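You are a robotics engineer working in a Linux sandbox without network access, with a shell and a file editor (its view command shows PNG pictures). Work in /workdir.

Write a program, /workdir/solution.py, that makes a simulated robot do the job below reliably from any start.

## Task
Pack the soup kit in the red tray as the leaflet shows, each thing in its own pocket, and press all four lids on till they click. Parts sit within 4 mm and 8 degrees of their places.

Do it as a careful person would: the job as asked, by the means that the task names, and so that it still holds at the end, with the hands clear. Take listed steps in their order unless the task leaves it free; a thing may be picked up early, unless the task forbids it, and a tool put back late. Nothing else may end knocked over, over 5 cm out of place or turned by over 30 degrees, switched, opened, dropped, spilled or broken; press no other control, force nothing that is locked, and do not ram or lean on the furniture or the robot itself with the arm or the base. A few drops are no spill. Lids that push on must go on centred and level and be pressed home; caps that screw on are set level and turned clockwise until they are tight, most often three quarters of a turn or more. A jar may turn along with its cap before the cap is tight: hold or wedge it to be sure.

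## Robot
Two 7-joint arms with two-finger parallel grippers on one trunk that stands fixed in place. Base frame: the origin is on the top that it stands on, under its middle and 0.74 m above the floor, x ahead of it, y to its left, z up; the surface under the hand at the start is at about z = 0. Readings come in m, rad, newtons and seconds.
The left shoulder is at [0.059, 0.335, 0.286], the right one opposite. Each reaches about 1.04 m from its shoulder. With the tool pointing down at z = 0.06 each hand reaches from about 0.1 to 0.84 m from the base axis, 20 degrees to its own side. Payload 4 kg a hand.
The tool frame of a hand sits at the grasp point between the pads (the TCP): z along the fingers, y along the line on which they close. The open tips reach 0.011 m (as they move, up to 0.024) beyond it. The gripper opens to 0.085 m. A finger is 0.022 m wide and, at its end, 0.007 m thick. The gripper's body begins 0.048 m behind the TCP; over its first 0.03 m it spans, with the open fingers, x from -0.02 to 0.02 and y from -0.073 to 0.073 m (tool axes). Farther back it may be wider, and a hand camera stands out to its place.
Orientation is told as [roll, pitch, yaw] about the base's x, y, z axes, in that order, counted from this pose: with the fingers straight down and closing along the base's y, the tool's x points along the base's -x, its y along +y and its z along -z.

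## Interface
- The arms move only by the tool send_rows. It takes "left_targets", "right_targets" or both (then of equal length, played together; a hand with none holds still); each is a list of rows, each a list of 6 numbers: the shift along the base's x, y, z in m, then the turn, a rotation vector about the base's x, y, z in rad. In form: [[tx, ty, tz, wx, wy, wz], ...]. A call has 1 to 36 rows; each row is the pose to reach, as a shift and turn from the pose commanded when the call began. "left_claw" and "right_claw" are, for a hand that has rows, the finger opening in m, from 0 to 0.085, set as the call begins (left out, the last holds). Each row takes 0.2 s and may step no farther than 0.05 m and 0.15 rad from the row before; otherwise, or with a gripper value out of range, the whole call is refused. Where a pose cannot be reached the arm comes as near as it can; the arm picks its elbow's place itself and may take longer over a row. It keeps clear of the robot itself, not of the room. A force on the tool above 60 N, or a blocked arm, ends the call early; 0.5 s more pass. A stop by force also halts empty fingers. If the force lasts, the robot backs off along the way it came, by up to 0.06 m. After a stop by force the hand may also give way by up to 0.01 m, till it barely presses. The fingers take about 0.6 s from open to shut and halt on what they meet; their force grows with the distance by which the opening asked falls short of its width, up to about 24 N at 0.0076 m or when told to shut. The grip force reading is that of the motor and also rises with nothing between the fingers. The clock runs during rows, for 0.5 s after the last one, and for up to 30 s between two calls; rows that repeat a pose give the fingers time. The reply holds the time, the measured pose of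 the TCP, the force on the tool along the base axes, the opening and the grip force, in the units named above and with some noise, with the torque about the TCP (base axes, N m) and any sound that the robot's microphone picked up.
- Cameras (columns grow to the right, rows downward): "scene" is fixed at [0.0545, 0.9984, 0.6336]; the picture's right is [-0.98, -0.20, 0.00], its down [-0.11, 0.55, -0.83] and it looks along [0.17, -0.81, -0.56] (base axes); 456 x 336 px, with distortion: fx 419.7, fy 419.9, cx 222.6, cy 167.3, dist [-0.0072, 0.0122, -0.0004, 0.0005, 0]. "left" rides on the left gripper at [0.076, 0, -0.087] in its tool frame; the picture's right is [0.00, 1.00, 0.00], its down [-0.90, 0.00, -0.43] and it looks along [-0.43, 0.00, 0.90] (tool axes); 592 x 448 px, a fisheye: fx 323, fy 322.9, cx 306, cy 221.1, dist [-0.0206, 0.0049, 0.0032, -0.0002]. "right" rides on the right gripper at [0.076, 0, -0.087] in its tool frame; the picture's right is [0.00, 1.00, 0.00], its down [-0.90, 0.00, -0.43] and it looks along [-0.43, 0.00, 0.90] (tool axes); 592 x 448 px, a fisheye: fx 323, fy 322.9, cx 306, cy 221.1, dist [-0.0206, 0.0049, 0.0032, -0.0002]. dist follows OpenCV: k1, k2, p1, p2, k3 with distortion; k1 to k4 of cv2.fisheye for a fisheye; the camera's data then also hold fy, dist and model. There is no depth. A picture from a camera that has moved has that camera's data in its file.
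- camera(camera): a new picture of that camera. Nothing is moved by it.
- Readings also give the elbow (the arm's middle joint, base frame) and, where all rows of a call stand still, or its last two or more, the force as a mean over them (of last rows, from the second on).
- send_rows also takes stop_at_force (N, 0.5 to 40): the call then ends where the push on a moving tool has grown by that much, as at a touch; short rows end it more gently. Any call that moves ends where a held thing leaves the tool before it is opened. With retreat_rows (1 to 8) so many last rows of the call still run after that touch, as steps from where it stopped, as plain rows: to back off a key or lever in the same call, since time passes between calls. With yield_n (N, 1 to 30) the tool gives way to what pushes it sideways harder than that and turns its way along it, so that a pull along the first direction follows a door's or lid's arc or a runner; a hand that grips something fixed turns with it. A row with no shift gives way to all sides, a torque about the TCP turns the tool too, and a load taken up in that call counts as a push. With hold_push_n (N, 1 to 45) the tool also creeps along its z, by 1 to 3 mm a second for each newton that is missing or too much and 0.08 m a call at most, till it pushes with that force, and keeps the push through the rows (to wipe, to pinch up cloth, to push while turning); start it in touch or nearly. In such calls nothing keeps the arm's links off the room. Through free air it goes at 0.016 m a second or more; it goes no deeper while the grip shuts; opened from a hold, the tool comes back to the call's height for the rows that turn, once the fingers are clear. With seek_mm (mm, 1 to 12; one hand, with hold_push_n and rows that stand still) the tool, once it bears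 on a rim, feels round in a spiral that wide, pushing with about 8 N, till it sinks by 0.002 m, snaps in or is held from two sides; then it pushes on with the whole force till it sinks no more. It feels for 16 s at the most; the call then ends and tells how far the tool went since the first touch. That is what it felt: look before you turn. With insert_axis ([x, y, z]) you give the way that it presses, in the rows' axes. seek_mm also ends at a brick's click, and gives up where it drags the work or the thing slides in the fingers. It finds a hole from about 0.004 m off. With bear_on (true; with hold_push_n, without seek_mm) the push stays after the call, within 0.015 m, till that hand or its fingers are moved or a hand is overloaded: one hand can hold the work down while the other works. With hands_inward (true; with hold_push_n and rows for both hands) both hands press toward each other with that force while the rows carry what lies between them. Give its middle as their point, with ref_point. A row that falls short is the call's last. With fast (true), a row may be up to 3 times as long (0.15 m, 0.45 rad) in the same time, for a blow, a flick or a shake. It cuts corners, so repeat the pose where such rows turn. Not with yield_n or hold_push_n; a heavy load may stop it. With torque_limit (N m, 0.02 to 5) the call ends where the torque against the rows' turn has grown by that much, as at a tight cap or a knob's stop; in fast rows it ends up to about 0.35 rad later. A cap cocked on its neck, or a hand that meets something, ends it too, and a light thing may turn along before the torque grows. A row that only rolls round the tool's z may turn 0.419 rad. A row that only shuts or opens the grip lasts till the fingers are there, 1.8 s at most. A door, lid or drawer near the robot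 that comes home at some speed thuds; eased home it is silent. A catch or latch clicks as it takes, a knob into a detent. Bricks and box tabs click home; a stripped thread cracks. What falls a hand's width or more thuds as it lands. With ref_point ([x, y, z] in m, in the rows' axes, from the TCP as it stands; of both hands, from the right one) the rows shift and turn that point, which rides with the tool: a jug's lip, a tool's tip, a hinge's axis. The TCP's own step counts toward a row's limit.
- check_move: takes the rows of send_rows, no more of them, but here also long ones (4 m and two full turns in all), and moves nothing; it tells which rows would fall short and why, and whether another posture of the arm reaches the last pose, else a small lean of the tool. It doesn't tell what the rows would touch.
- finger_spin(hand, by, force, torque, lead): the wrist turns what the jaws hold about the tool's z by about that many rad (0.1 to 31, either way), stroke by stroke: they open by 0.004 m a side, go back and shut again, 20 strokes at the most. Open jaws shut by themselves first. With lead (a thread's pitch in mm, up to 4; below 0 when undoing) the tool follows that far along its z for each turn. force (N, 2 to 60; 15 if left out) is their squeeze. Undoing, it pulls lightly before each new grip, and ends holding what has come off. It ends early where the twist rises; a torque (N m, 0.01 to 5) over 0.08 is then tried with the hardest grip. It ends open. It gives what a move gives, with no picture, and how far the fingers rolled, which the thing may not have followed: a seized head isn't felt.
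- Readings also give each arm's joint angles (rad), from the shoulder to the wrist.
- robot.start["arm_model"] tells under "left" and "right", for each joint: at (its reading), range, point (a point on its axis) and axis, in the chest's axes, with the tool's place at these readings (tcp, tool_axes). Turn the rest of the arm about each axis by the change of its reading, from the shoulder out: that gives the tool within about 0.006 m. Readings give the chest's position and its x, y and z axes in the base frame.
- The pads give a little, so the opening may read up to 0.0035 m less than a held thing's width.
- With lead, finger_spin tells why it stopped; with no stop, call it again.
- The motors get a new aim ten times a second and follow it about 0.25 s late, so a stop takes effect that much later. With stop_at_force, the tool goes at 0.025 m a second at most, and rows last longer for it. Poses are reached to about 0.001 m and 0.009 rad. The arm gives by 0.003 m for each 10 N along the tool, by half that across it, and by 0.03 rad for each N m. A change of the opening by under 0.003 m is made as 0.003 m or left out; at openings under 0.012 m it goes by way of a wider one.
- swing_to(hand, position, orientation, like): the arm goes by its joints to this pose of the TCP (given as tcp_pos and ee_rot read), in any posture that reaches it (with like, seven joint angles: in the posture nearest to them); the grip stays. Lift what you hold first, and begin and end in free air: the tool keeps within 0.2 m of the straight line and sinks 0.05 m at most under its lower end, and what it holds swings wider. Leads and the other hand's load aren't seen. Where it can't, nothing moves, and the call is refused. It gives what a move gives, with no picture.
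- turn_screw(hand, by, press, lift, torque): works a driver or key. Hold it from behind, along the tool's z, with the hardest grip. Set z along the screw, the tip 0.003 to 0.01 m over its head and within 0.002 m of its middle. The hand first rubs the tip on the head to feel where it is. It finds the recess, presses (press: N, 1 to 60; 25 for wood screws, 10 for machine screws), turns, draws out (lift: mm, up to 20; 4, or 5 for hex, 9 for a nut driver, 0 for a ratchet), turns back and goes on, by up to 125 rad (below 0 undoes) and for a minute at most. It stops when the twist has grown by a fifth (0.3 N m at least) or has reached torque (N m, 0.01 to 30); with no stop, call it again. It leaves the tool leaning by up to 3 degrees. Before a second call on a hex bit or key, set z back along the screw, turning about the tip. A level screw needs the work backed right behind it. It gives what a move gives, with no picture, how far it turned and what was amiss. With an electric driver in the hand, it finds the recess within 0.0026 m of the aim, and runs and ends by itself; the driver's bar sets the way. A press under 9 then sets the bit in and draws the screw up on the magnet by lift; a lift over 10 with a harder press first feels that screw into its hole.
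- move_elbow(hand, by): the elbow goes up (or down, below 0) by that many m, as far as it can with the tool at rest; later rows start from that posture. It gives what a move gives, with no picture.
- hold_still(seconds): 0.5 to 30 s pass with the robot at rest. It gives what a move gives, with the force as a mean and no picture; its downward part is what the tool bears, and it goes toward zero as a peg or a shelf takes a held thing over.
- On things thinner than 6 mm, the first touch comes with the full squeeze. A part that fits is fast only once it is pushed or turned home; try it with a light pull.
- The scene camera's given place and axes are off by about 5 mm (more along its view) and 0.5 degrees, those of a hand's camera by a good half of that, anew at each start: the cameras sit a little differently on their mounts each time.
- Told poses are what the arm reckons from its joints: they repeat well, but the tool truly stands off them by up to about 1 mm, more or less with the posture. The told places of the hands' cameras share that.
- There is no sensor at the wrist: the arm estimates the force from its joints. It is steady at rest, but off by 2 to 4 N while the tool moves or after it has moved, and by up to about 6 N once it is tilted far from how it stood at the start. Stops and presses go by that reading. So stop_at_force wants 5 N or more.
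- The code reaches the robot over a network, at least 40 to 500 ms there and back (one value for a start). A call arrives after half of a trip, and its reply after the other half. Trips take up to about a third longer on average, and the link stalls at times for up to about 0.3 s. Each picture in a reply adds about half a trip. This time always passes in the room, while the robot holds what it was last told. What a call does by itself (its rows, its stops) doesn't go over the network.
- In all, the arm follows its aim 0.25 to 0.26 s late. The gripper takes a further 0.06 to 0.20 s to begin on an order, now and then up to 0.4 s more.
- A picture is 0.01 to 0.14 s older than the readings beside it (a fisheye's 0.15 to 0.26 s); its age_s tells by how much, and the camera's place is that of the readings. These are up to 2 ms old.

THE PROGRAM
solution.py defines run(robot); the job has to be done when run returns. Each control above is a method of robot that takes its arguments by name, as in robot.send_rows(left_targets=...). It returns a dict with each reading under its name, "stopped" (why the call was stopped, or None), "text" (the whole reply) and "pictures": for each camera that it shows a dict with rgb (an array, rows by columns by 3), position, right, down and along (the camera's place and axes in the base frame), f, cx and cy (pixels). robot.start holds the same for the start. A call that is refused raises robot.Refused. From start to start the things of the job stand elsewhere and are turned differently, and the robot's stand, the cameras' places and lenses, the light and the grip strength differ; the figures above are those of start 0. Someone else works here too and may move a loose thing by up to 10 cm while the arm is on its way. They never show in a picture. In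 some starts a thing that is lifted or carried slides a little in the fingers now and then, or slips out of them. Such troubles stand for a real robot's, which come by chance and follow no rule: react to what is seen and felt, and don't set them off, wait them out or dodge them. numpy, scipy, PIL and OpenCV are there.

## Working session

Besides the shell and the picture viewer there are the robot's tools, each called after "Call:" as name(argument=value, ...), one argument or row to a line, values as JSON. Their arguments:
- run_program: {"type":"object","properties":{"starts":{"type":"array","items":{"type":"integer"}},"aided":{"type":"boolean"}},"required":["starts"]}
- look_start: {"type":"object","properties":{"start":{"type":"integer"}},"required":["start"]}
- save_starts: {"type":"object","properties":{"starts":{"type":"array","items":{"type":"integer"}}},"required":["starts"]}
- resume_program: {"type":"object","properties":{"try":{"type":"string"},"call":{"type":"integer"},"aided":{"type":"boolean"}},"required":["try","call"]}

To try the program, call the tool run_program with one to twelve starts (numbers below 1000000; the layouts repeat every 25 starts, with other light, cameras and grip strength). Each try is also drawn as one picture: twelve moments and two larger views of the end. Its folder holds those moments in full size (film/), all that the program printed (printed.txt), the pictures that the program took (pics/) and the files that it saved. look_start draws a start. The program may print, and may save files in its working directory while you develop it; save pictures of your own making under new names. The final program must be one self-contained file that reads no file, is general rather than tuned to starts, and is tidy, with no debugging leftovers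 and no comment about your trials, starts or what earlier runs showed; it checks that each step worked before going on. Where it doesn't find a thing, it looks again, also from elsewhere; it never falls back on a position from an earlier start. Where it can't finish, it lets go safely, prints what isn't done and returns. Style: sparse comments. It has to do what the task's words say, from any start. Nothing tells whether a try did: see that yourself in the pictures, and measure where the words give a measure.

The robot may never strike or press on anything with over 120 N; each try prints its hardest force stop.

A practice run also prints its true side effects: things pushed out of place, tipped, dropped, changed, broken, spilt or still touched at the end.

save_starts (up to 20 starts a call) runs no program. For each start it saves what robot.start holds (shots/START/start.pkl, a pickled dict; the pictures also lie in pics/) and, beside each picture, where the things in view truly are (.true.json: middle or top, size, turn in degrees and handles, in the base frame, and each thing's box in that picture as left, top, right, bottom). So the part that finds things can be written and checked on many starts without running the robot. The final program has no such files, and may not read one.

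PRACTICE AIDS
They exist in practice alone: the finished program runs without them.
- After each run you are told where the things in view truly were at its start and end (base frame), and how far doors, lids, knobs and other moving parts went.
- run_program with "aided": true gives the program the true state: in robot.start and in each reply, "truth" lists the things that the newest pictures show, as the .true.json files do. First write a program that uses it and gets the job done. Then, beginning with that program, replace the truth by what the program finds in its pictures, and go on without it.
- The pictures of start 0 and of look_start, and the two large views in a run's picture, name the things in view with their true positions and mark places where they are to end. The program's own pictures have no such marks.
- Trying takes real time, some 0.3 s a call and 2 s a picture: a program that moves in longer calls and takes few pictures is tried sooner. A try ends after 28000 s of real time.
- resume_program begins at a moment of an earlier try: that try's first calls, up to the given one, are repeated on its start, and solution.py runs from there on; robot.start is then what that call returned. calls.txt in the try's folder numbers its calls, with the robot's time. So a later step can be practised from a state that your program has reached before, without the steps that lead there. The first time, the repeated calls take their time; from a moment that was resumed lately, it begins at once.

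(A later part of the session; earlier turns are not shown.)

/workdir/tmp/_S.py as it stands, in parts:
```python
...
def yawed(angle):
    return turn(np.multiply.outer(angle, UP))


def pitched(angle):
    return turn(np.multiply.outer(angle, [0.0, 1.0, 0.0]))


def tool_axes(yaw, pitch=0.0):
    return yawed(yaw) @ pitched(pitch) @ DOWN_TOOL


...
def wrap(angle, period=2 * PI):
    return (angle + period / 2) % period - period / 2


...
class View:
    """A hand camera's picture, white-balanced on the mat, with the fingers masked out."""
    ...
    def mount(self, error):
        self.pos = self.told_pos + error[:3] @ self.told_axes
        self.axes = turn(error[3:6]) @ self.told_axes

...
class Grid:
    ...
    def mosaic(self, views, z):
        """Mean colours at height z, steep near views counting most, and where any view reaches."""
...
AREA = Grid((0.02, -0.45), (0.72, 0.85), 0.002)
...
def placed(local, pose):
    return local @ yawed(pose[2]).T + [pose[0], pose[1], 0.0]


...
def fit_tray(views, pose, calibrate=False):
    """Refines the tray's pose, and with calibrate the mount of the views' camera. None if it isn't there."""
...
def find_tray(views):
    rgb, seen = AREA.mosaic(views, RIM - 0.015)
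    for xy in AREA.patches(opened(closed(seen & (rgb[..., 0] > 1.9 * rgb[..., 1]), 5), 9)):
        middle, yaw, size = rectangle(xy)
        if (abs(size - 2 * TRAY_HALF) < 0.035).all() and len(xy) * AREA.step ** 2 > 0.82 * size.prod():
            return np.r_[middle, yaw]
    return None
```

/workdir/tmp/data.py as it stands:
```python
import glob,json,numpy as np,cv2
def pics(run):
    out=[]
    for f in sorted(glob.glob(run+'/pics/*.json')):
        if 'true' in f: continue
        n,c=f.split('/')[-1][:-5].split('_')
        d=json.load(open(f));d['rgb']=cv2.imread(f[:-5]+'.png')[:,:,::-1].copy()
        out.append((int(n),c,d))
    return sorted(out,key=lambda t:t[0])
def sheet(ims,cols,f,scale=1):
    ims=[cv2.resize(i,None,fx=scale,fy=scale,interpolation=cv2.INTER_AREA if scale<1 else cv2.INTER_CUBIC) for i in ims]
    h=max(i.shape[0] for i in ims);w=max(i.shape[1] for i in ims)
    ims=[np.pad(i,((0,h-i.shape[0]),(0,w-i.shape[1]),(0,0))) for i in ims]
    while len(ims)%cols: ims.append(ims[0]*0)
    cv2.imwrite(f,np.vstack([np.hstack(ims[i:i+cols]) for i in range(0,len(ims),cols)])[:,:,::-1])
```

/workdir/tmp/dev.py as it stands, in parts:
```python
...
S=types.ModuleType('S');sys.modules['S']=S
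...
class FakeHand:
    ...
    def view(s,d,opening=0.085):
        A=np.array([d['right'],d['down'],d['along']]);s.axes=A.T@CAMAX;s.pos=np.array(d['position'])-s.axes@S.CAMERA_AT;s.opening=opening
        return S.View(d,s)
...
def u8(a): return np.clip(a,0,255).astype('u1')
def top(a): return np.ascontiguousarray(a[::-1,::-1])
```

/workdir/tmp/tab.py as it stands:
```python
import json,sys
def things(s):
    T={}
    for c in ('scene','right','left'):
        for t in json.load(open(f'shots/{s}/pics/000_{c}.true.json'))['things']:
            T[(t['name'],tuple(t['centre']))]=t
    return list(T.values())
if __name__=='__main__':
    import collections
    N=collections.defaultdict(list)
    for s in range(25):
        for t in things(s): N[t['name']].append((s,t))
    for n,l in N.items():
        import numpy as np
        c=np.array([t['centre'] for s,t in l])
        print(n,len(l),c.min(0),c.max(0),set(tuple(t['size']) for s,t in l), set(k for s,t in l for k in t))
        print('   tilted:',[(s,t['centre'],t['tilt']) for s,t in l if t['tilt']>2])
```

View /workdir/tmp/m0.png

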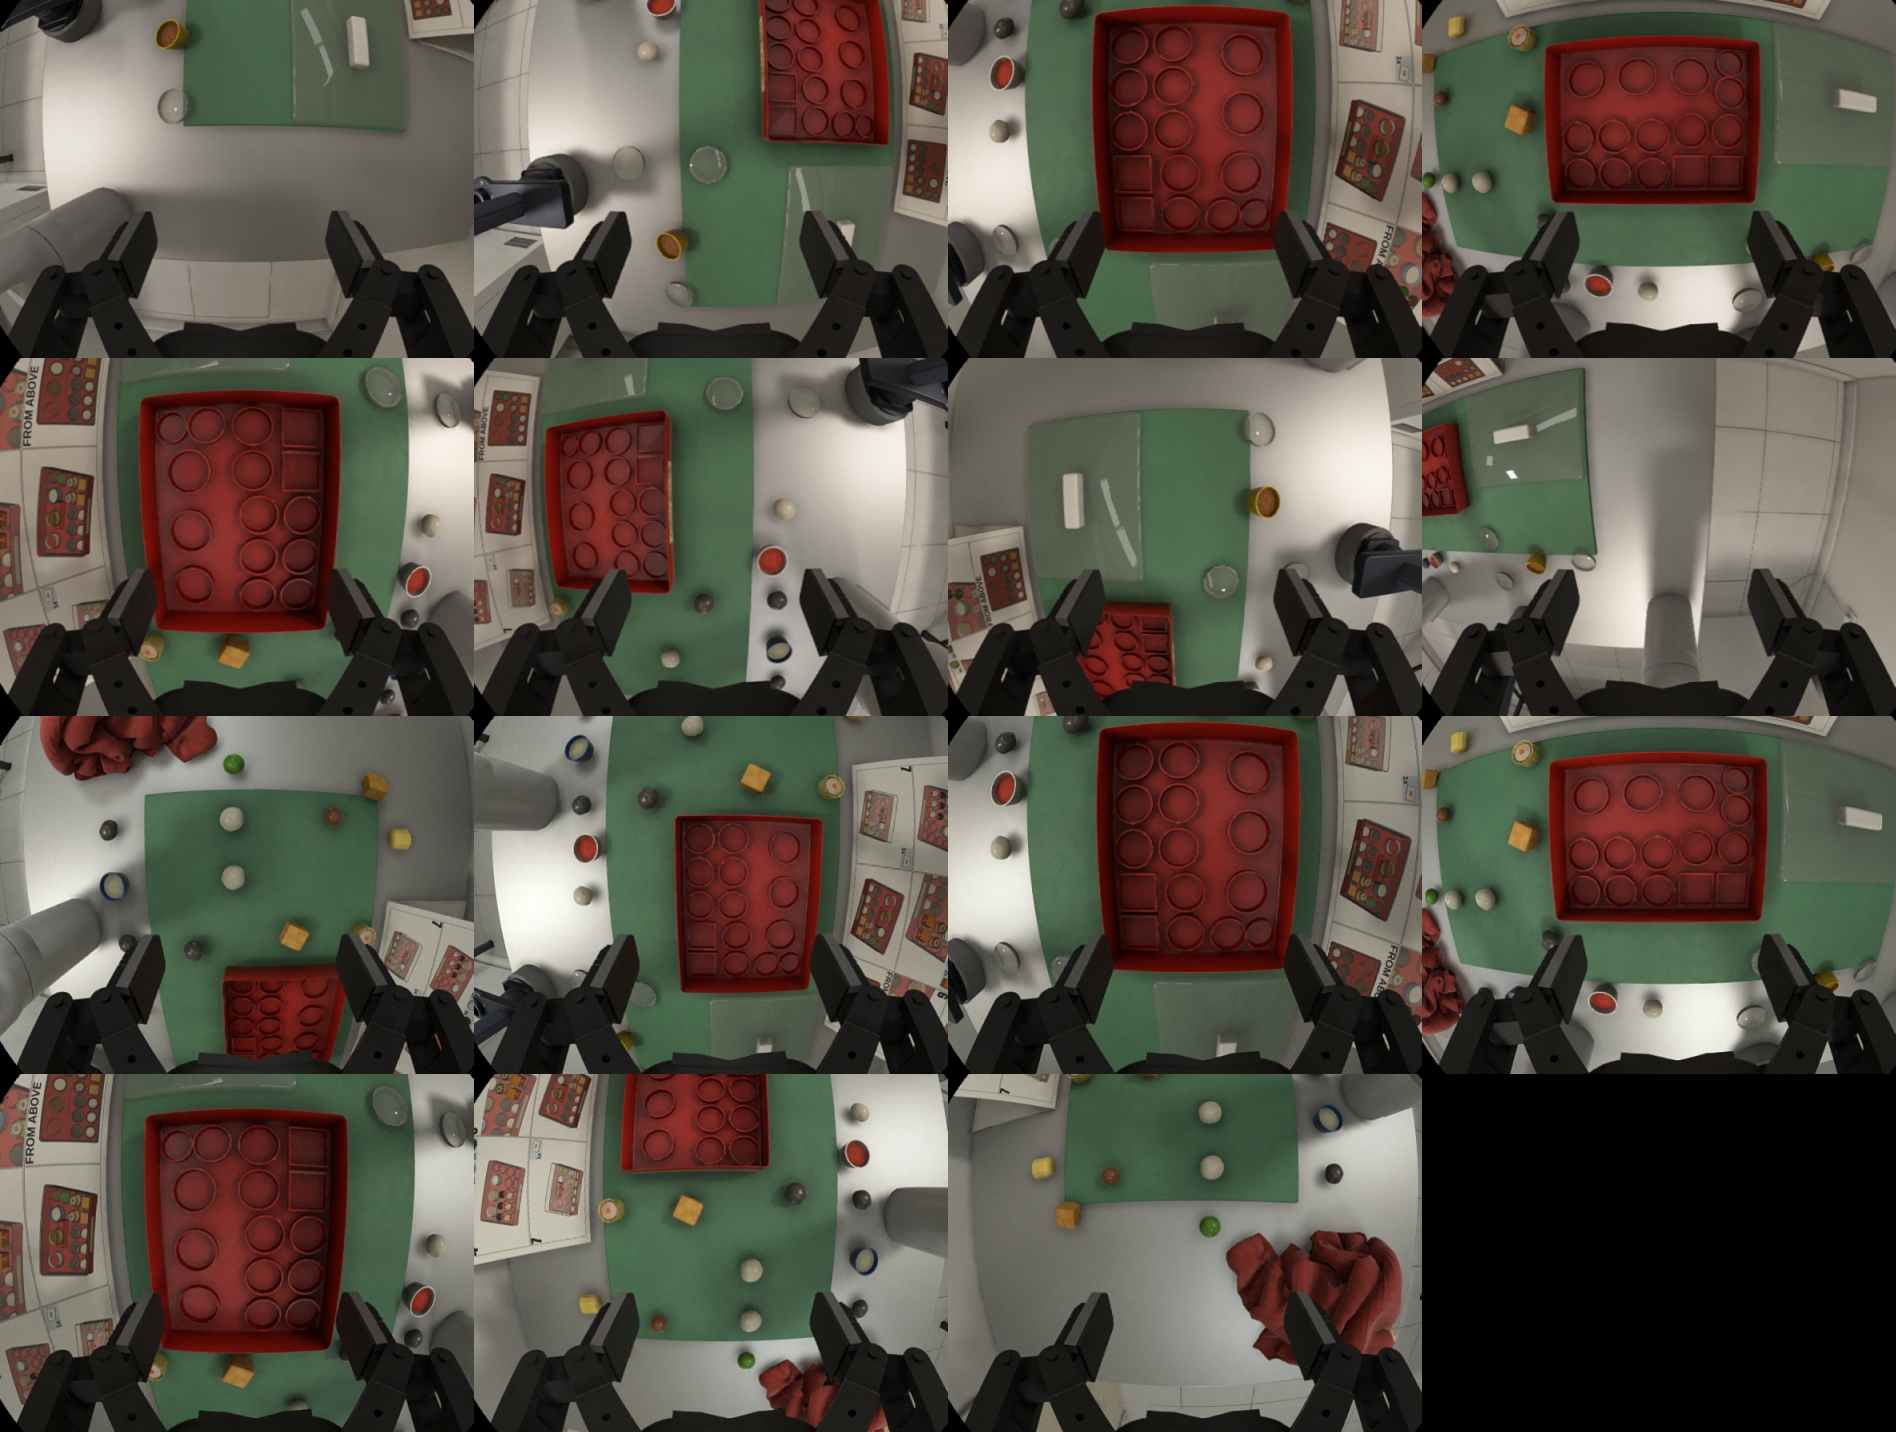

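```bash
cd /workdir && cat > src/b_hand.py <<'E'
# ---------------------------------------------------------------- the arms

SHOULDER = np.array([0.06, 0.33, 0.2858])
UPPER_ARM, FOREARM, WRIST = 0.4208, 0.3143, 0.3095
JOINT_LOW = np.array([-3.05, -2.19, -3.05, 0.04, -3.05, -2.04, -3.05])
JOINT_HIGH = np.array([3.05, 2.19, 3.05, 2.53, 3.05, 2.04, 3.05])


class Trouble(Exception):
    """A step did not go as planned."""


class Hand:
    def __init__(self, robot, name):
        self.robot, self.name, self.side = robot, name, 1 if name == "left" else -1
        self.mount, self.gain = np.zeros(7), np.ones(3)
        self.read(robot.start)

    def read(self, reply):
        self.pos, rpy, self.force, self.joints, self.opening = (
            np.array(reply[f"{self.name}_{key}"]) for key in ("tcp_pos", "ee_rot", "force", "joint angles", "opening"))
        self.axes = Rotation.from_euler("xyz", rpy).as_matrix() @ DOWN_TOOL
        return reply

    def posture(self, pos, axes):
        """Joint angles with the elbow up."""
        wrist = pos - WRIST * axes[:, 2] - SHOULDER * [1, self.side, 1]
        azimuth = np.arctan2(wrist[1], wrist[0])
        bend = np.arccos(np.clip((wrist @ wrist - UPPER_ARM ** 2 - FOREARM ** 2) / (2 * UPPER_ARM * FOREARM), -1, 1))
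        lean = (np.arctan2(np.hypot(*wrist[:2]), wrist[2])
                - np.arctan2(FOREARM * np.sin(bend), UPPER_ARM + FOREARM * np.cos(bend)))
        a, b, c = Rotation.from_matrix((yawed(azimuth) @ pitched(lean + bend)).T @ axes @ yawed(PI)).as_euler("ZYZ")
        if abs(a) > PI / 2:
            a, b, c = wrap(a + PI), -b, wrap(c + PI)
        return np.array([-self.side * azimuth, lean, 0, bend, self.side * a, b, self.side * c])

    def rows(self, rows, claw=None, **options):
        options[f"{self.name}_targets"] = np.asarray(rows, float).tolist()
        if claw is not None:
            options[f"{self.name}_claw"] = float(np.clip(claw, 0, 0.085))
        return self.read(self.robot.send_rows(**options))

    def move(self, pos, axes=None, step=0.03, **options):
        axes = self.axes if axes is None else axes
        way = np.r_[pos - self.pos, Rotation.from_matrix(axes @ self.axes.T).as_rotvec()]
        count = int(min(35, 1 + max(np.linalg.norm(way[:3]) / step, np.linalg.norm(way[3:]) / 0.12)))
        return self.rows(np.r_[1:count + 1, count][:, None] / count * way, **options)

    def grip(self, opening):
        return self.rows(np.zeros((5, 6)), claw=opening)

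    def swing(self, pos, axes):
        self.read(self.robot.swing_to(hand=self.name, position=list(map(float, pos)), like=self.posture(pos, axes).tolist(),
                                      orientation=Rotation.from_matrix(axes @ DOWN_TOOL).as_euler("xyz").tolist()))

    def look(self):
        self.read(self.robot.hold_still(seconds=0.5))
        return View(self.robot.camera(camera=self.name)["pictures"][self.name], self)
E
cat > tmp/mk.py <<'E'
# python3 tmp/mk.py [extra.py]  -> solution.py
import sys,glob
s=''.join(open(f).read()+'\n\n' for f in sorted(glob.glob('/workdir/src/[a-y]_*.py'))).rstrip()+'\n'
for f in sys.argv[1:]: s+='\n\n'+open(f).read()
open('/workdir/solution.py','w').write(s)
E
cat > tmp/e1.py <<'E'
import pickle
def run(robot):
    R,L=Hand(robot,'right'),Hand(robot,'left')
    h=PI/2
    def at(A,c,yaw,pitch):
        M=tool_axes(yaw,pitch);A.swing(np.array(c)-M@CAMERA_AT,M);return A.look()
    T={}
    for t in robot.start['truth'] if isinstance(robot.start['truth'],list) else robot.start['truth']['things']: T.setdefault(t['name'],[]).append(t)
    L.swing(np.array([0.33,0.55,0.3]),tool_axes(-h))
    V=[at(R,[0.38,0.1,0.32],-h,0.2)]
    t0=find_tray(V);ty=t0[1]
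    for c,yaw,p in [([.28,ty+.05,.22],-h,0),([.46,ty+.14,.28],-h,0),([.45,ty+.06,.22],-2*h,0),([.45,ty-.1,.28],-2*h,0),([.44,ty-.06,.22],-3*h,0),([.28,ty-.12,.28],-3*h,0),([.31,ty,.2],-2*h,0.3)]:
        V.append(at(R,c,yaw,p))
    tray=fit_tray(V,t0,True);print(tray,R.mount.round(4))
    def say(tag,r): print(tag,R.pos.round(4),R.force.round(1),R.opening,r['right_finger_force'],r['stopped'],[l for l in r['text'].split('\n') if 'sound' in l.lower() or 'click' in l.lower() or 'seek' in l.lower()])
    def exact(p,M=None):
        R.move(p,M);R.move(p,M)
    def pick(c,ztip,w,yaw,squeeze=0):
        M=tool_axes(yaw);p=np.r_[c[:2],ztip+0.024]
        R.swing(np.r_[c[:2],0.12],M);R.grip(w+0.016);R.look()
        exact(p,M);say('grip',R.grip(squeeze));R.move(np.r_[c[:2],0.12]);R.look()
    pot=T['blue seasoning pot'][0]['centre']
    pick(pot,0.021,0.041,-2*h)
    pk=placed(np.array([.048,-.042,0]),tray)
    exact(np.r_[pk[:2],0.12]);R.look()
    exact(np.r_[pk[:2],0.06])
    say('down',R.move(np.r_[pk[:2],0.045],step=0.002,stop_at_force=6));R.look()
    say('open',R.grip(0.048));R.move(np.r_[pk[:2],0.12]);R.look()
    lid=T['pot lid'][0]['centre']
    pick(lid,0.012,0.046,-2*h)
    exact(np.r_[pk[:2],0.12]);R.look()
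    exact(np.r_[pk[:2],0.07]);R.look()
    r=R.move(np.r_[pk[:2],0.05],step=0.002,stop_at_force=6);say('down',r);R.look()
    for i in range(10):
        r=R.rows([[0,0,-0.001,0,0,0]]*3);say('press',r)
        if 'click' in r['text'] or R.force[2]>35: break
    print(r['text']);print([k for k in r])
    say('open',R.grip(0.054));R.move(np.r_[pk[:2],0.10]);R.look()
E
python3 tmp/mk.py tmp/e1.py
```

```text
(no output)
```

Call:
run_program(
  starts=[0],
  aided=true,
)

```text
start 0: the program crashed; ended at 12 s after 4 calls; force stops 0; side effects: none; picture: runs/009_start0/film.png
truly, at the start (base frame, m): black soup ball middle [0.153, 0.45, 0.013], turned -70.0 degrees; black soup ball middle [0.159, 0.373, 0.013], turned 104.0 degrees; black soup ball middle [0.143, 0.319, 0.013], turned 178.0 degrees; white fish ball middle [0.311, 0.335, 0.023], turned -89.0 degrees; white fish ball middle [0.312, 0.408, 0.023], turned -78.0 degrees; white fish ball middle [0.31, 0.479, 0.023], turned -83.0 degrees; fried tofu piece middle [0.391, 0.331, 0.022], turned -115.0 degrees; fried tofu piece middle [0.524, 0.426, 0.018], turned 16.0 degrees; dumpling middle [0.452, 0.321, 0.024], turned 116.0 degrees; dumpling middle [0.397, 0.42, 0.024], turned 89.0 degrees; small lime middle [0.322, 0.546, 0.013], turned -177.0 degrees; braised quail egg middle [0.47, 0.497, 0.022], turned 121.0 degrees; white seasoning pot middle [0.157, 0.226, 0.013], turned 31.0 degrees; yellow seasoning pot middle [0.152, -0.018, 0.013], turned -40.0 degrees; blue seasoning pot middle [0.253, 0.19, 0.023], turned -120.0 degrees; pot lid middle [0.282, -0.042, 0.015], turned -69.0 degrees
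truly, at the end (base frame, m): black soup ball middle [0.153, 0.45, 0.013], turned -70.0 degrees; black soup ball middle [0.159, 0.373, 0.013], turned 104.0 degrees; black soup ball middle [0.143, 0.319, 0.013], turned 178.0 degrees; white fish ball middle [0.311, 0.335, 0.023], turned -89.0 degrees; white fish ball middle [0.312, 0.408, 0.023], turned -78.0 degrees; white fish ball middle [0.31, 0.479, 0.023], turned -83.0 degrees; fried tofu piece middle [0.391, 0.331, 0.022], turned -115.0 degrees; fried tofu piece middle [0.524, 0.426, 0.018], turned 16.0 degrees; dumpling middle [0.452, 0.321, 0.024], turned 116.0 degrees; dumpling middle [0.397, 0.42, 0.024], turned 89.0 degrees; small lime middle [0.322, 0.546, 0.013], turned -177.0 degrees; braised quail egg middle [0.47, 0.497, 0.022], turned 121.0 degrees; white seasoning pot middle [0.157, 0.226, 0.013], turned 31.0 degrees; yellow seasoning pot middle [0.152, -0.018, 0.013], turned -40.0 degrees; blue seasoning pot middle [0.253, 0.19, 0.023], turned -120.0 degrees; pot lid middle [0.282, -0.042, 0.015], turned -69.0 degrees
Traceback (most recent call last):
  File "solution.py", line 345, in run
    t0=find_tray(V);ty=t0[1]
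                       ~~^^^
TypeError: 'NoneType' object is not subscriptable
```

```bash
cd /workdir && ls runs/009_start0/pics; cat > tmp/a.py <<'E'
from dev import *
P=pics('runs/009_start0')
H=FakeHand('right');V=[H.view(P[-1][2])]
rgb,seen=S.AREA.mosaic(V,0.036)
sheet([P[-1][2]['rgb'],u8(V[0].rgb*V[0].free[...,None]),top(u8(rgb*seen[...,None]))],3,'tmp/m0.png')
E
python3 tmp/a.py
```

```text
000_left.json
000_left.png
000_right.json
000_right.png
000_scene.json
000_scene.png
006_right.json
006_right.png
```

View /workdir/tmp/m0.png

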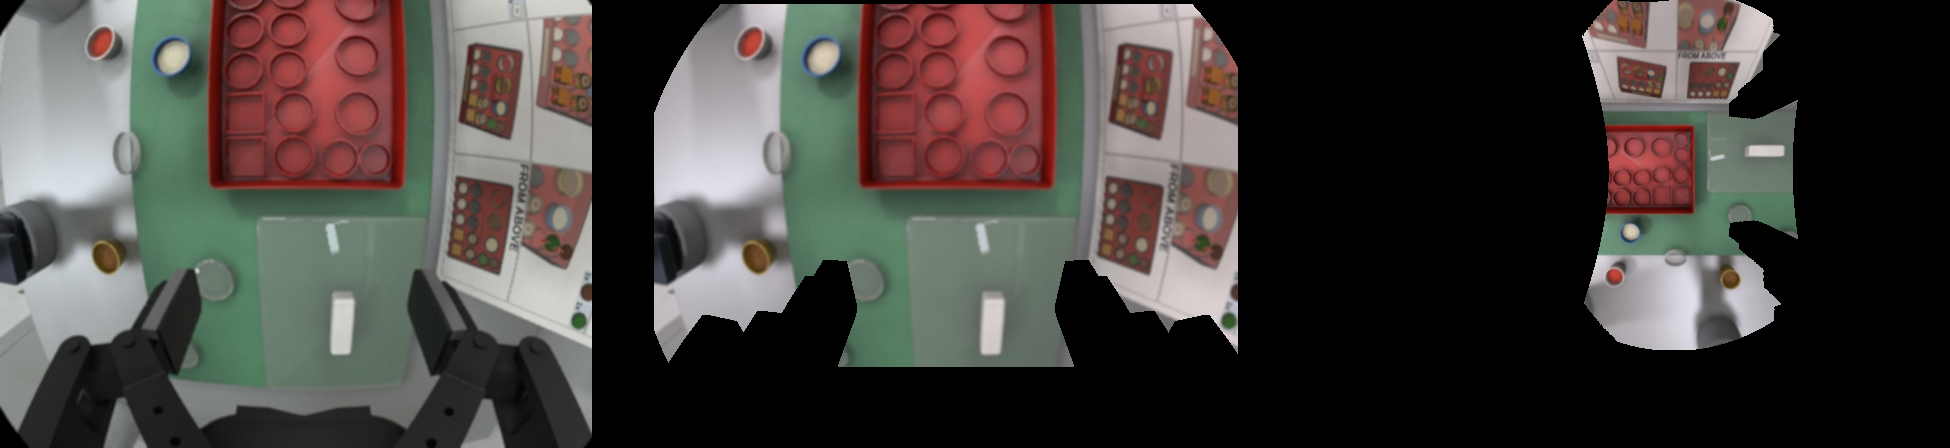

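```bash
cd /workdir && sed -i 's/V=\[at(R,\[0.38,0.1,0.32\],-h,0.2)\]/V=[at(R,[0.38,0.1,0.32],-h,0.2),at(R,[0.38,0.22,0.32],-h,0.2)]/' tmp/e1.py && python3 tmp/mk.py tmp/e1.py
```

```text
(no output)
```

Call:
run_program(
  starts=[0],
  aided=true,
)

```text
start 0: the program ran to its end; ended at 115 s after 86 calls; force stops 0; side effects: none; picture: runs/010_start0/film.png
truly, at the start (base frame, m): black soup ball middle [0.153, 0.45, 0.013], turned -70.0 degrees; black soup ball middle [0.159, 0.373, 0.013], turned 104.0 degrees; black soup ball middle [0.143, 0.319, 0.013], turned 178.0 degrees; white fish ball middle [0.311, 0.335, 0.023], turned -89.0 degrees; white fish ball middle [0.312, 0.408, 0.023], turned -78.0 degrees; white fish ball middle [0.31, 0.479, 0.023], turned -83.0 degrees; fried tofu piece middle [0.391, 0.331, 0.022], turned -115.0 degrees; fried tofu piece middle [0.524, 0.426, 0.018], turned 16.0 degrees; dumpling middle [0.452, 0.321, 0.024], turned 116.0 degrees; dumpling middle [0.397, 0.42, 0.024], turned 89.0 degrees; small lime middle [0.322, 0.546, 0.013], turned -177.0 degrees; braised quail egg middle [0.47, 0.497, 0.022], turned 121.0 degrees; white seasoning pot middle [0.157, 0.226, 0.013], turned 31.0 degrees; yellow seasoning pot middle [0.152, -0.018, 0.013], turned -40.0 degrees; blue seasoning pot middle [0.253, 0.19, 0.023], turned -120.0 degrees; pot lid middle [0.282, -0.042, 0.015], turned -69.0 degrees
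truly, at the end (base frame, m): black soup ball middle [0.153, 0.45, 0.013], turned -70.0 degrees; black soup ball middle [0.159, 0.373, 0.013], turned 104.0 degrees; black soup ball middle [0.143, 0.319, 0.013], turned 178.0 degrees; white fish ball middle [0.311, 0.335, 0.023], turned -89.0 degrees; white fish ball middle [0.312, 0.408, 0.023], turned -78.0 degrees; white fish ball middle [0.31, 0.479, 0.023], turned -83.0 degrees; fried tofu piece middle [0.391, 0.331, 0.022], turned -115.0 degrees; fried tofu piece middle [0.524, 0.426, 0.018], turned 15.0 degrees; dumpling middle [0.452, 0.321, 0.024], turned 116.0 degrees; dumpling middle [0.397, 0.42, 0.024], turned 89.0 degrees; small lime middle [0.322, 0.546, 0.013], turned -177.0 degrees; braised quail egg middle [0.47, 0.497, 0.022], turned 121.0 degrees; white seasoning pot middle [0.157, 0.226, 0.013], turned 31.0 degrees; yellow seasoning pot middle [0.152, -0.018, 0.013], turned -40.0 degrees; blue seasoning pot middle [0.43, 0.131, 0.026], turned -121.0 degrees; pot lid middle [0.431, 0.13, 0.039], turned -64.0 degrees
ow 9 (right hand): the force on the tool changed by as much as was asked; the commanded pose now lies on the row's line, as far along as the tool got []
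open [0.4293 0.1305 0.048 ] [-1.1  0.7  2.2] 0.0483 0.0 None []
grip [ 0.2822 -0.0412  0.0362] [-1.   0.   0.1] 0.0456 23.9 None []
down [0.4291 0.1302 0.0638] [0.8 0.5 0.7] 0.0452 23.5 stopped in row 6 (right hand): the force on the tool changed by as much as was asked; the commanded pose now lies on the row's line, as far along as the tool got []
press [0.4291 0.1301 0.0633] [0.5 1.6 0.2] 0.0452 23.3 None []
press [0.4292 0.1301 0.062 ] [0.1 1.7 0.8] 0.0452 22.7 None []
press [0.4293 0.1301 0.0611] [0.  0.9 1. ] 0.0452 23.2 None []
press [0.4294 0.1303 0.0606] [0.5 0.1 3.1] 0.0452 23.6 None []
press [0.4295 0.1304 0.0605] [ 0.4 -0.2  4.7] 0.0452 23.8 None []
press [0.4291 0.1305 0.0603] [0.5 0.3 5.9] 0.0452 23.1 None []
press [0.4295 0.1303 0.0602] [-0.5  0.5  6.8] 0.0452 23.2 None []
press [0.4295 0.1307 0.06  ] [-0.1 -0.3  8.7] 0.0452 23.4 None []
press [0.4295 0.1309 0.0597] [-0.2 -0.2  9.8] 0.0452 24.1 None []
press [0.4296 0.1309 0.0597] [ 0.  -0.1  9.7] 0.0452 23.6 None []
t: 110.3
left_tcp_pos: [0.3302, 0.5497, 0.3001]
left_ee_rot: [0.002, -0.002, -1.569]
left_force: [-0.1, -0.2, -1.5]
left_mean force: [-0.11, -0.16, -1.42]
left_torque: [0.22, 0.04, 0.27]
left_opening: 0.0851
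left_finger_force: 0.1
left_joint angles: [-0.621, 0.113, 0.075, 1.763, -0.01, 1.267, -0.874]
left_elbow: [0.0961, 0.362, 0.704]
right_tcp_pos: [0.4296, 0.1309, 0.0597]
right_ee_rot: [-0.002, 0.005, -3.138]
right_force: [0.0, -0.1, 9.7]
right_mean force: [-0.06, -0.15, 9.77]
right_torque: [0.07, -0.02, 0.16]
right_opening: 0.0452
right_finger_force: 23.6
right_joint angles: [0.899, 0.901, 0.01, 1.271, -0.007, 0.965, -0.887]
right_elbow: [0.27, -0.0749, 0.5468]
right joints allow a turn about the tool's z of: [2.793, -4.538]
chest position: [0.0002, 0.0001, 0.2858]
chest axes: [[1.0, 0.0, 0.0001], [0.0, 1.0, 0.0], [-0.0001, 0.0, 1.0]]
['stopped', 'text', 't', 'left_tcp_pos', 'left_ee_rot', 'left_force', 'left_mean force', 'left_torque', 'left_opening', 'left_finger_force', 'left_joint angles', 'left_elbow', 'right_tcp_pos', 'right_ee_rot', 'right_force', 'right_mean force', 'right_torque', 'right_opening', 'right_finger_force', 'right_joint angles', 'right_elbow', "right joints allow a turn about the tool's z of", 'chest position', 'chest axes', 'truth', 'pictures']
open [0.4295 0.1307 0.0605] [1.3 0.5 0.3] 0.0543 0.1 None []
```

```bash
cd /workdir && cat runs/010_start0/printed.txt | cut -c1-200 | head -5; tail -22 runs/010_start0/calls.txt | cut -c1-160; cat > tmp/a.py <<'E'
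from dev import *
P=pics('runs/010_start0')
sheet([d['rgb'] for n,c,d in P][-12:],4,'tmp/m0.png',0.8)
E
python3 tmp/a.py
```

```text
[ 0.38126374  0.17201645 -0.00204799] [ 6.000e-04 -0.000e+00 -1.300e-03  1.100e-03 -1.200e-03 -1.900e-03
 -6.052e-01]
grip [0.2537 0.1899 0.0451] [ 0.1  1.4 -0.6] 0.0407 23.7 None []
down [0.4292 0.1305 0.048 ] [-1.2  0.6  2.3] 0.0407 23.5 stopped in row 9 (right hand): the force on the tool changed by as much as was asked; the commanded pose now lies on the row's line, as far alo
open [0.4293 0.1305 0.048 ] [-1.1  0.7  2.2] 0.0483 0.0 None []
65 92.0 s camera
66 93.3 s send_rows
67 94.2 s send_rows
68 95.3 s hold_still
69 95.4 s camera
70 97.4 s send_rows
71 98.5 s hold_still
72 98.5 s camera
73 99.8 s send_rows
74 100.9 s send_rows
75 102.1 s send_rows
76 103.3 s send_rows
77 104.5 s send_rows
78 105.6 s send_rows
79 106.8 s send_rows
80 108.0 s send_rows
81 109.2 s send_rows
82 110.3 s send_rows
83 113.0 s send_rows
84 114.1 s send_rows
85 115.2 s hold_still
86 115.3 s camera
```

View /workdir/tmp/m0.png

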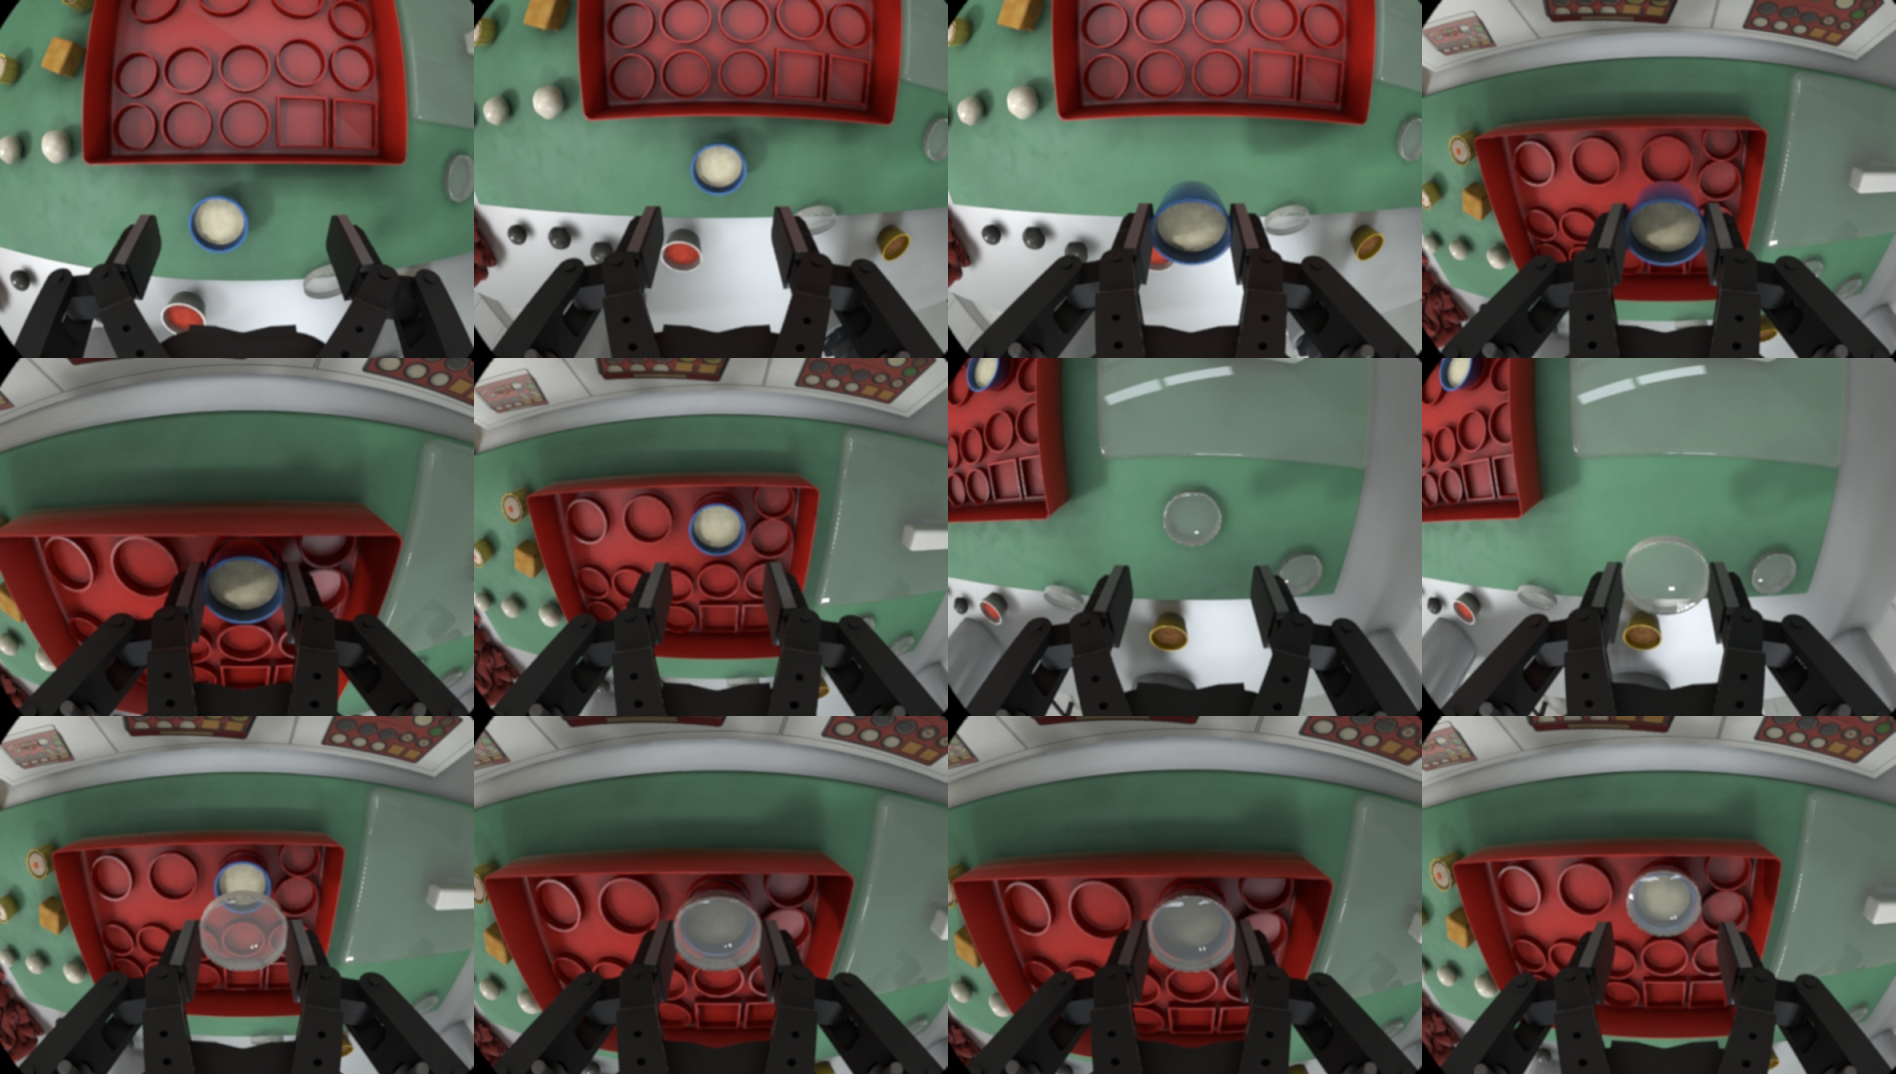

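```bash
cd /workdir && cat > tmp/e2.py <<'E'
def run(robot):
    R,L=Hand(robot,'right'),Hand(robot,'left')
    def say(tag,r): print(tag,R.pos.round(4),R.force.round(1),R.opening,r['stopped'],[l for l in r['text'].split('\n') if not l.startswith(('left','right','chest','t:'))],[k for k in r if not k.startswith(('left','right','chest'))])
    for f in (10,14,18,22,26,30):
        r=R.rows(np.zeros((8,6)),hold_push_n=f);say(f,r)
    say('open',R.grip(0.054));R.move(R.pos+UP*0.04);R.look()
E
python3 tmp/mk.py tmp/e2.py
```

```text
(no output)
```

Call:
resume_program(
  try="runs/010_start0",
  call=72,
  aided=true,
)

```text
start 0: the program ran to its end; ended at 117 s after 10 calls; force stops 0; side effects: none; picture: runs/011_start0/film.png
truly, at the start (base frame, m): black soup ball middle [0.153, 0.45, 0.013], turned -70.0 degrees; black soup ball middle [0.159, 0.373, 0.013], turned 104.0 degrees; black soup ball middle [0.143, 0.319, 0.013], turned 178.0 degrees; white fish ball middle [0.311, 0.335, 0.023], turned -89.0 degrees; white fish ball middle [0.312, 0.408, 0.023], turned -78.0 degrees; white fish ball middle [0.31, 0.479, 0.023], turned -83.0 degrees; fried tofu piece middle [0.391, 0.331, 0.022], turned -115.0 degrees; fried tofu piece middle [0.524, 0.426, 0.018], turned 16.0 degrees; dumpling middle [0.452, 0.321, 0.024], turned 116.0 degrees; dumpling middle [0.397, 0.42, 0.024], turned 89.0 degrees; small lime middle [0.322, 0.546, 0.013], turned -177.0 degrees; braised quail egg middle [0.47, 0.497, 0.022], turned 121.0 degrees; white seasoning pot middle [0.157, 0.226, 0.013], turned 31.0 degrees; yellow seasoning pot middle [0.152, -0.018, 0.013], turned -40.0 degrees; blue seasoning pot middle [0.253, 0.19, 0.023], turned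 -120.0 degrees; pot lid middle [0.282, -0.042, 0.015], turned -69.0 degrees
truly, at the end (base frame, m): black soup ball middle [0.153, 0.45, 0.013], turned -70.0 degrees; black soup ball middle [0.159, 0.373, 0.013], turned 104.0 degrees; black soup ball middle [0.143, 0.319, 0.013], turned 178.0 degrees; white fish ball middle [0.311, 0.335, 0.023], turned -89.0 degrees; white fish ball middle [0.312, 0.408, 0.023], turned -78.0 degrees; white fish ball middle [0.31, 0.479, 0.023], turned -83.0 degrees; fried tofu piece middle [0.391, 0.331, 0.022], turned -115.0 degrees; fried tofu piece middle [0.524, 0.426, 0.018], turned 15.0 degrees; dumpling middle [0.452, 0.321, 0.024], turned 116.0 degrees; dumpling middle [0.397, 0.42, 0.024], turned 89.0 degrees; small lime middle [0.322, 0.546, 0.013], turned -177.0 degrees; braised quail egg middle [0.47, 0.497, 0.022], turned 121.0 degrees; white seasoning pot middle [0.157, 0.226, 0.013], turned 31.0 degrees; yellow seasoning pot middle [0.152, -0.018, 0.013], turned -40.0 degrees; blue seasoning pot middle [0.433, 0.134, 0.026], turned -121.0 degrees; pot lid middle [0.433, 0.134, 0.037], turned -64.0 degrees
10 [0.4295 0.1311 0.0588] [-1.5 -1.3  9.2] 0.0452 None ['heard: snap'] ['stopped', 'text', 't', 'heard', 'truth', 'pictures']
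14 [0.4302 0.1314 0.0587] [-2.1 -2.6 14. ] 0.0452 None [] ['stopped', 'text', 't', 'truth', 'pictures']
18 [0.4305 0.1317 0.0585] [-2.2 -2.2 18. ] 0.0452 None [] ['stopped', 'text', 't', 'truth', 'pictures']
22 [0.4309 0.1323 0.0587] [-2.3 -3.2 22.3] 0.0452 None [] ['stopped', 'text', 't', 'truth', 'pictures']
26 [0.4314 0.1328 0.0587] [-2.9 -2.8 25.1] 0.0452 None [] ['stopped', 'text', 't', 'truth', 'pictures']
30 [0.4318 0.1336 0.0578] [-2.9 -3.6 29.1] 0.0452 None [] ['stopped', 'text', 't', 'truth', 'pictures']
open [0.4317 0.133  0.0585] [-0.5  0.2 -0.7] 0.0543 None [] ['stopped', 'text', 't', 'truth', 'pictures']
```

```bash
cd /workdir && cat > tmp/e3.py <<'E'
def run(robot):
    R,L=Hand(robot,'right'),Hand(robot,'left')
    h=PI/2
    def say(A,tag,r): print(tag,A.pos.round(4),A.force.round(1),A.opening,r[A.name+'_finger_force'],(r['stopped'] or '')[:30],r.get('heard'))
    R.swing(np.array([0.4,-0.2,0.25]),tool_axes(-h))
    for name,c,yaw,w,zt in [('ball',(0.312,0.408),-h,0.028,0.019),('tofu',(0.391,0.331),np.radians(-115),0.03,0.022),('dump',(0.397,0.42),-h,0.03,0.022),('egg',(0.47,0.497),-h,0.024,0.018),('lime',(0.322,0.546),-h,0.028,0.009)]:
        M=tool_axes(yaw);L.swing(np.r_[c,0.12],M);L.grip(w+0.012);L.look()
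        p=np.r_[c,zt+0.024];L.move(p,M);L.move(p,M)
        out=[]
        for o in (w+0.003,w-0.001,w-0.004,0):
            r=L.grip(o);out.append((round(o,4),float(L.opening),r['left_finger_force']))
        print(name,out)
        L.move(p+UP*0.07);L.look();L.move(p+UP*0.001,step=0.02);L.grip(w+0.012);L.move(p+UP*0.07);L.look()
E
python3 tmp/mk.py tmp/e3.py
```

```text
(no output)
```

Call:
resume_program(
  try="runs/010_start0",
  call=86,
  aided=true,
)

```text
start 0: the program ran to its end; ended at 237 s after 91 calls; force stops 0; side effects: kt tofu0 broken; kt dumpling1 broken; picture: runs/012_start0/film.png
truly, at the start (base frame, m): black soup ball middle [0.153, 0.45, 0.013], turned -70.0 degrees; black soup ball middle [0.159, 0.373, 0.013], turned 104.0 degrees; black soup ball middle [0.143, 0.319, 0.013], turned 178.0 degrees; white fish ball middle [0.311, 0.335, 0.023], turned -89.0 degrees; white fish ball middle [0.312, 0.408, 0.023], turned -78.0 degrees; white fish ball middle [0.31, 0.479, 0.023], turned -83.0 degrees; fried tofu piece middle [0.391, 0.331, 0.022], turned -115.0 degrees; fried tofu piece middle [0.524, 0.426, 0.018], turned 16.0 degrees; dumpling middle [0.452, 0.321, 0.024], turned 116.0 degrees; dumpling middle [0.397, 0.42, 0.024], turned 89.0 degrees; small lime middle [0.322, 0.546, 0.013], turned -177.0 degrees; braised quail egg middle [0.47, 0.497, 0.022], turned 121.0 degrees; white seasoning pot middle [0.157, 0.226, 0.013], turned 31.0 degrees; yellow seasoning pot middle [0.152, -0.018, 0.013], turned -40.0 degrees; blue seasoning pot middle [0.253, 0.19, 0.023], turned -120.0 degrees; pot lid middle [0.282, -0.042, 0.015], turned -69.0 degrees
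truly, at the end (base frame, m): black soup ball middle [0.153, 0.45, 0.013], turned -70.0 degrees; black soup ball middle [0.159, 0.373, 0.013], turned 104.0 degrees; black soup ball middle [0.143, 0.319, 0.013], turned 178.0 degrees; white fish ball middle [0.311, 0.335, 0.023], turned -89.0 degrees; white fish ball middle [0.312, 0.406, 0.023], turned -78.0 degrees; white fish ball middle [0.31, 0.479, 0.023], turned -83.0 degrees; fried tofu piece middle [0.391, 0.33, 0.022], turned -115.0 degrees; fried tofu piece middle [0.524, 0.426, 0.018], turned 15.0 degrees; dumpling middle [0.452, 0.321, 0.024], turned 116.0 degrees; small lime middle [0.322, 0.546, 0.013], turned -175.0 degrees; braised quail egg middle [0.47, 0.496, 0.022], turned 120.0 degrees; white seasoning pot middle [0.157, 0.226, 0.013], turned 31.0 degrees; yellow seasoning pot middle [0.152, -0.018, 0.013], turned -40.0 degrees; blue seasoning pot middle [0.43, 0.131, 0.026], turned -121.0 degrees; pot lid middle [0.431, 0.13, 0.039], turned -64.0 degrees; pot lid middle [0.189, 0.098, 0.014], turned -165.0 degrees
ball [(0.031, 0.0315, 0.1), (0.027, 0.0277, 0.1), (0.024, 0.0262, 4.9), (0, 0.0255, 21.3)]
tofu [(0.033, 0.0331, 0.0), (0.029, 0.0296, 1.2), (0.026, 0.027, 1.9), (0, 0.0144, 16.4)]
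dump [(0.033, 0.0323, 0.1), (0.029, 0.0296, 0.0), (0.026, 0.027, 1.9), (0, 0.0141, 16.7)]
egg [(0.027, 0.027, 0.0), (0.023, 0.0239, 1.5), (0.02, 0.0239, 8.3), (0, 0.0239, 22.7)]
lime [(0.031, 0.0312, 0.1), (0.027, 0.0274, 0.1), (0.024, 0.0258, 2.6), (0, 0.0247, 20.0)]
```

```bash
cd /workdir && cat > tmp/a.py <<'E'
from dev import *
P=pics('runs/012_start0')
sheet([d['rgb'][110:370,176:436] for n,c,d in P if c=='left'][-15:],6,'tmp/m0.png',1.2)
E
python3 tmp/a.py
```

```text
(no output)
```

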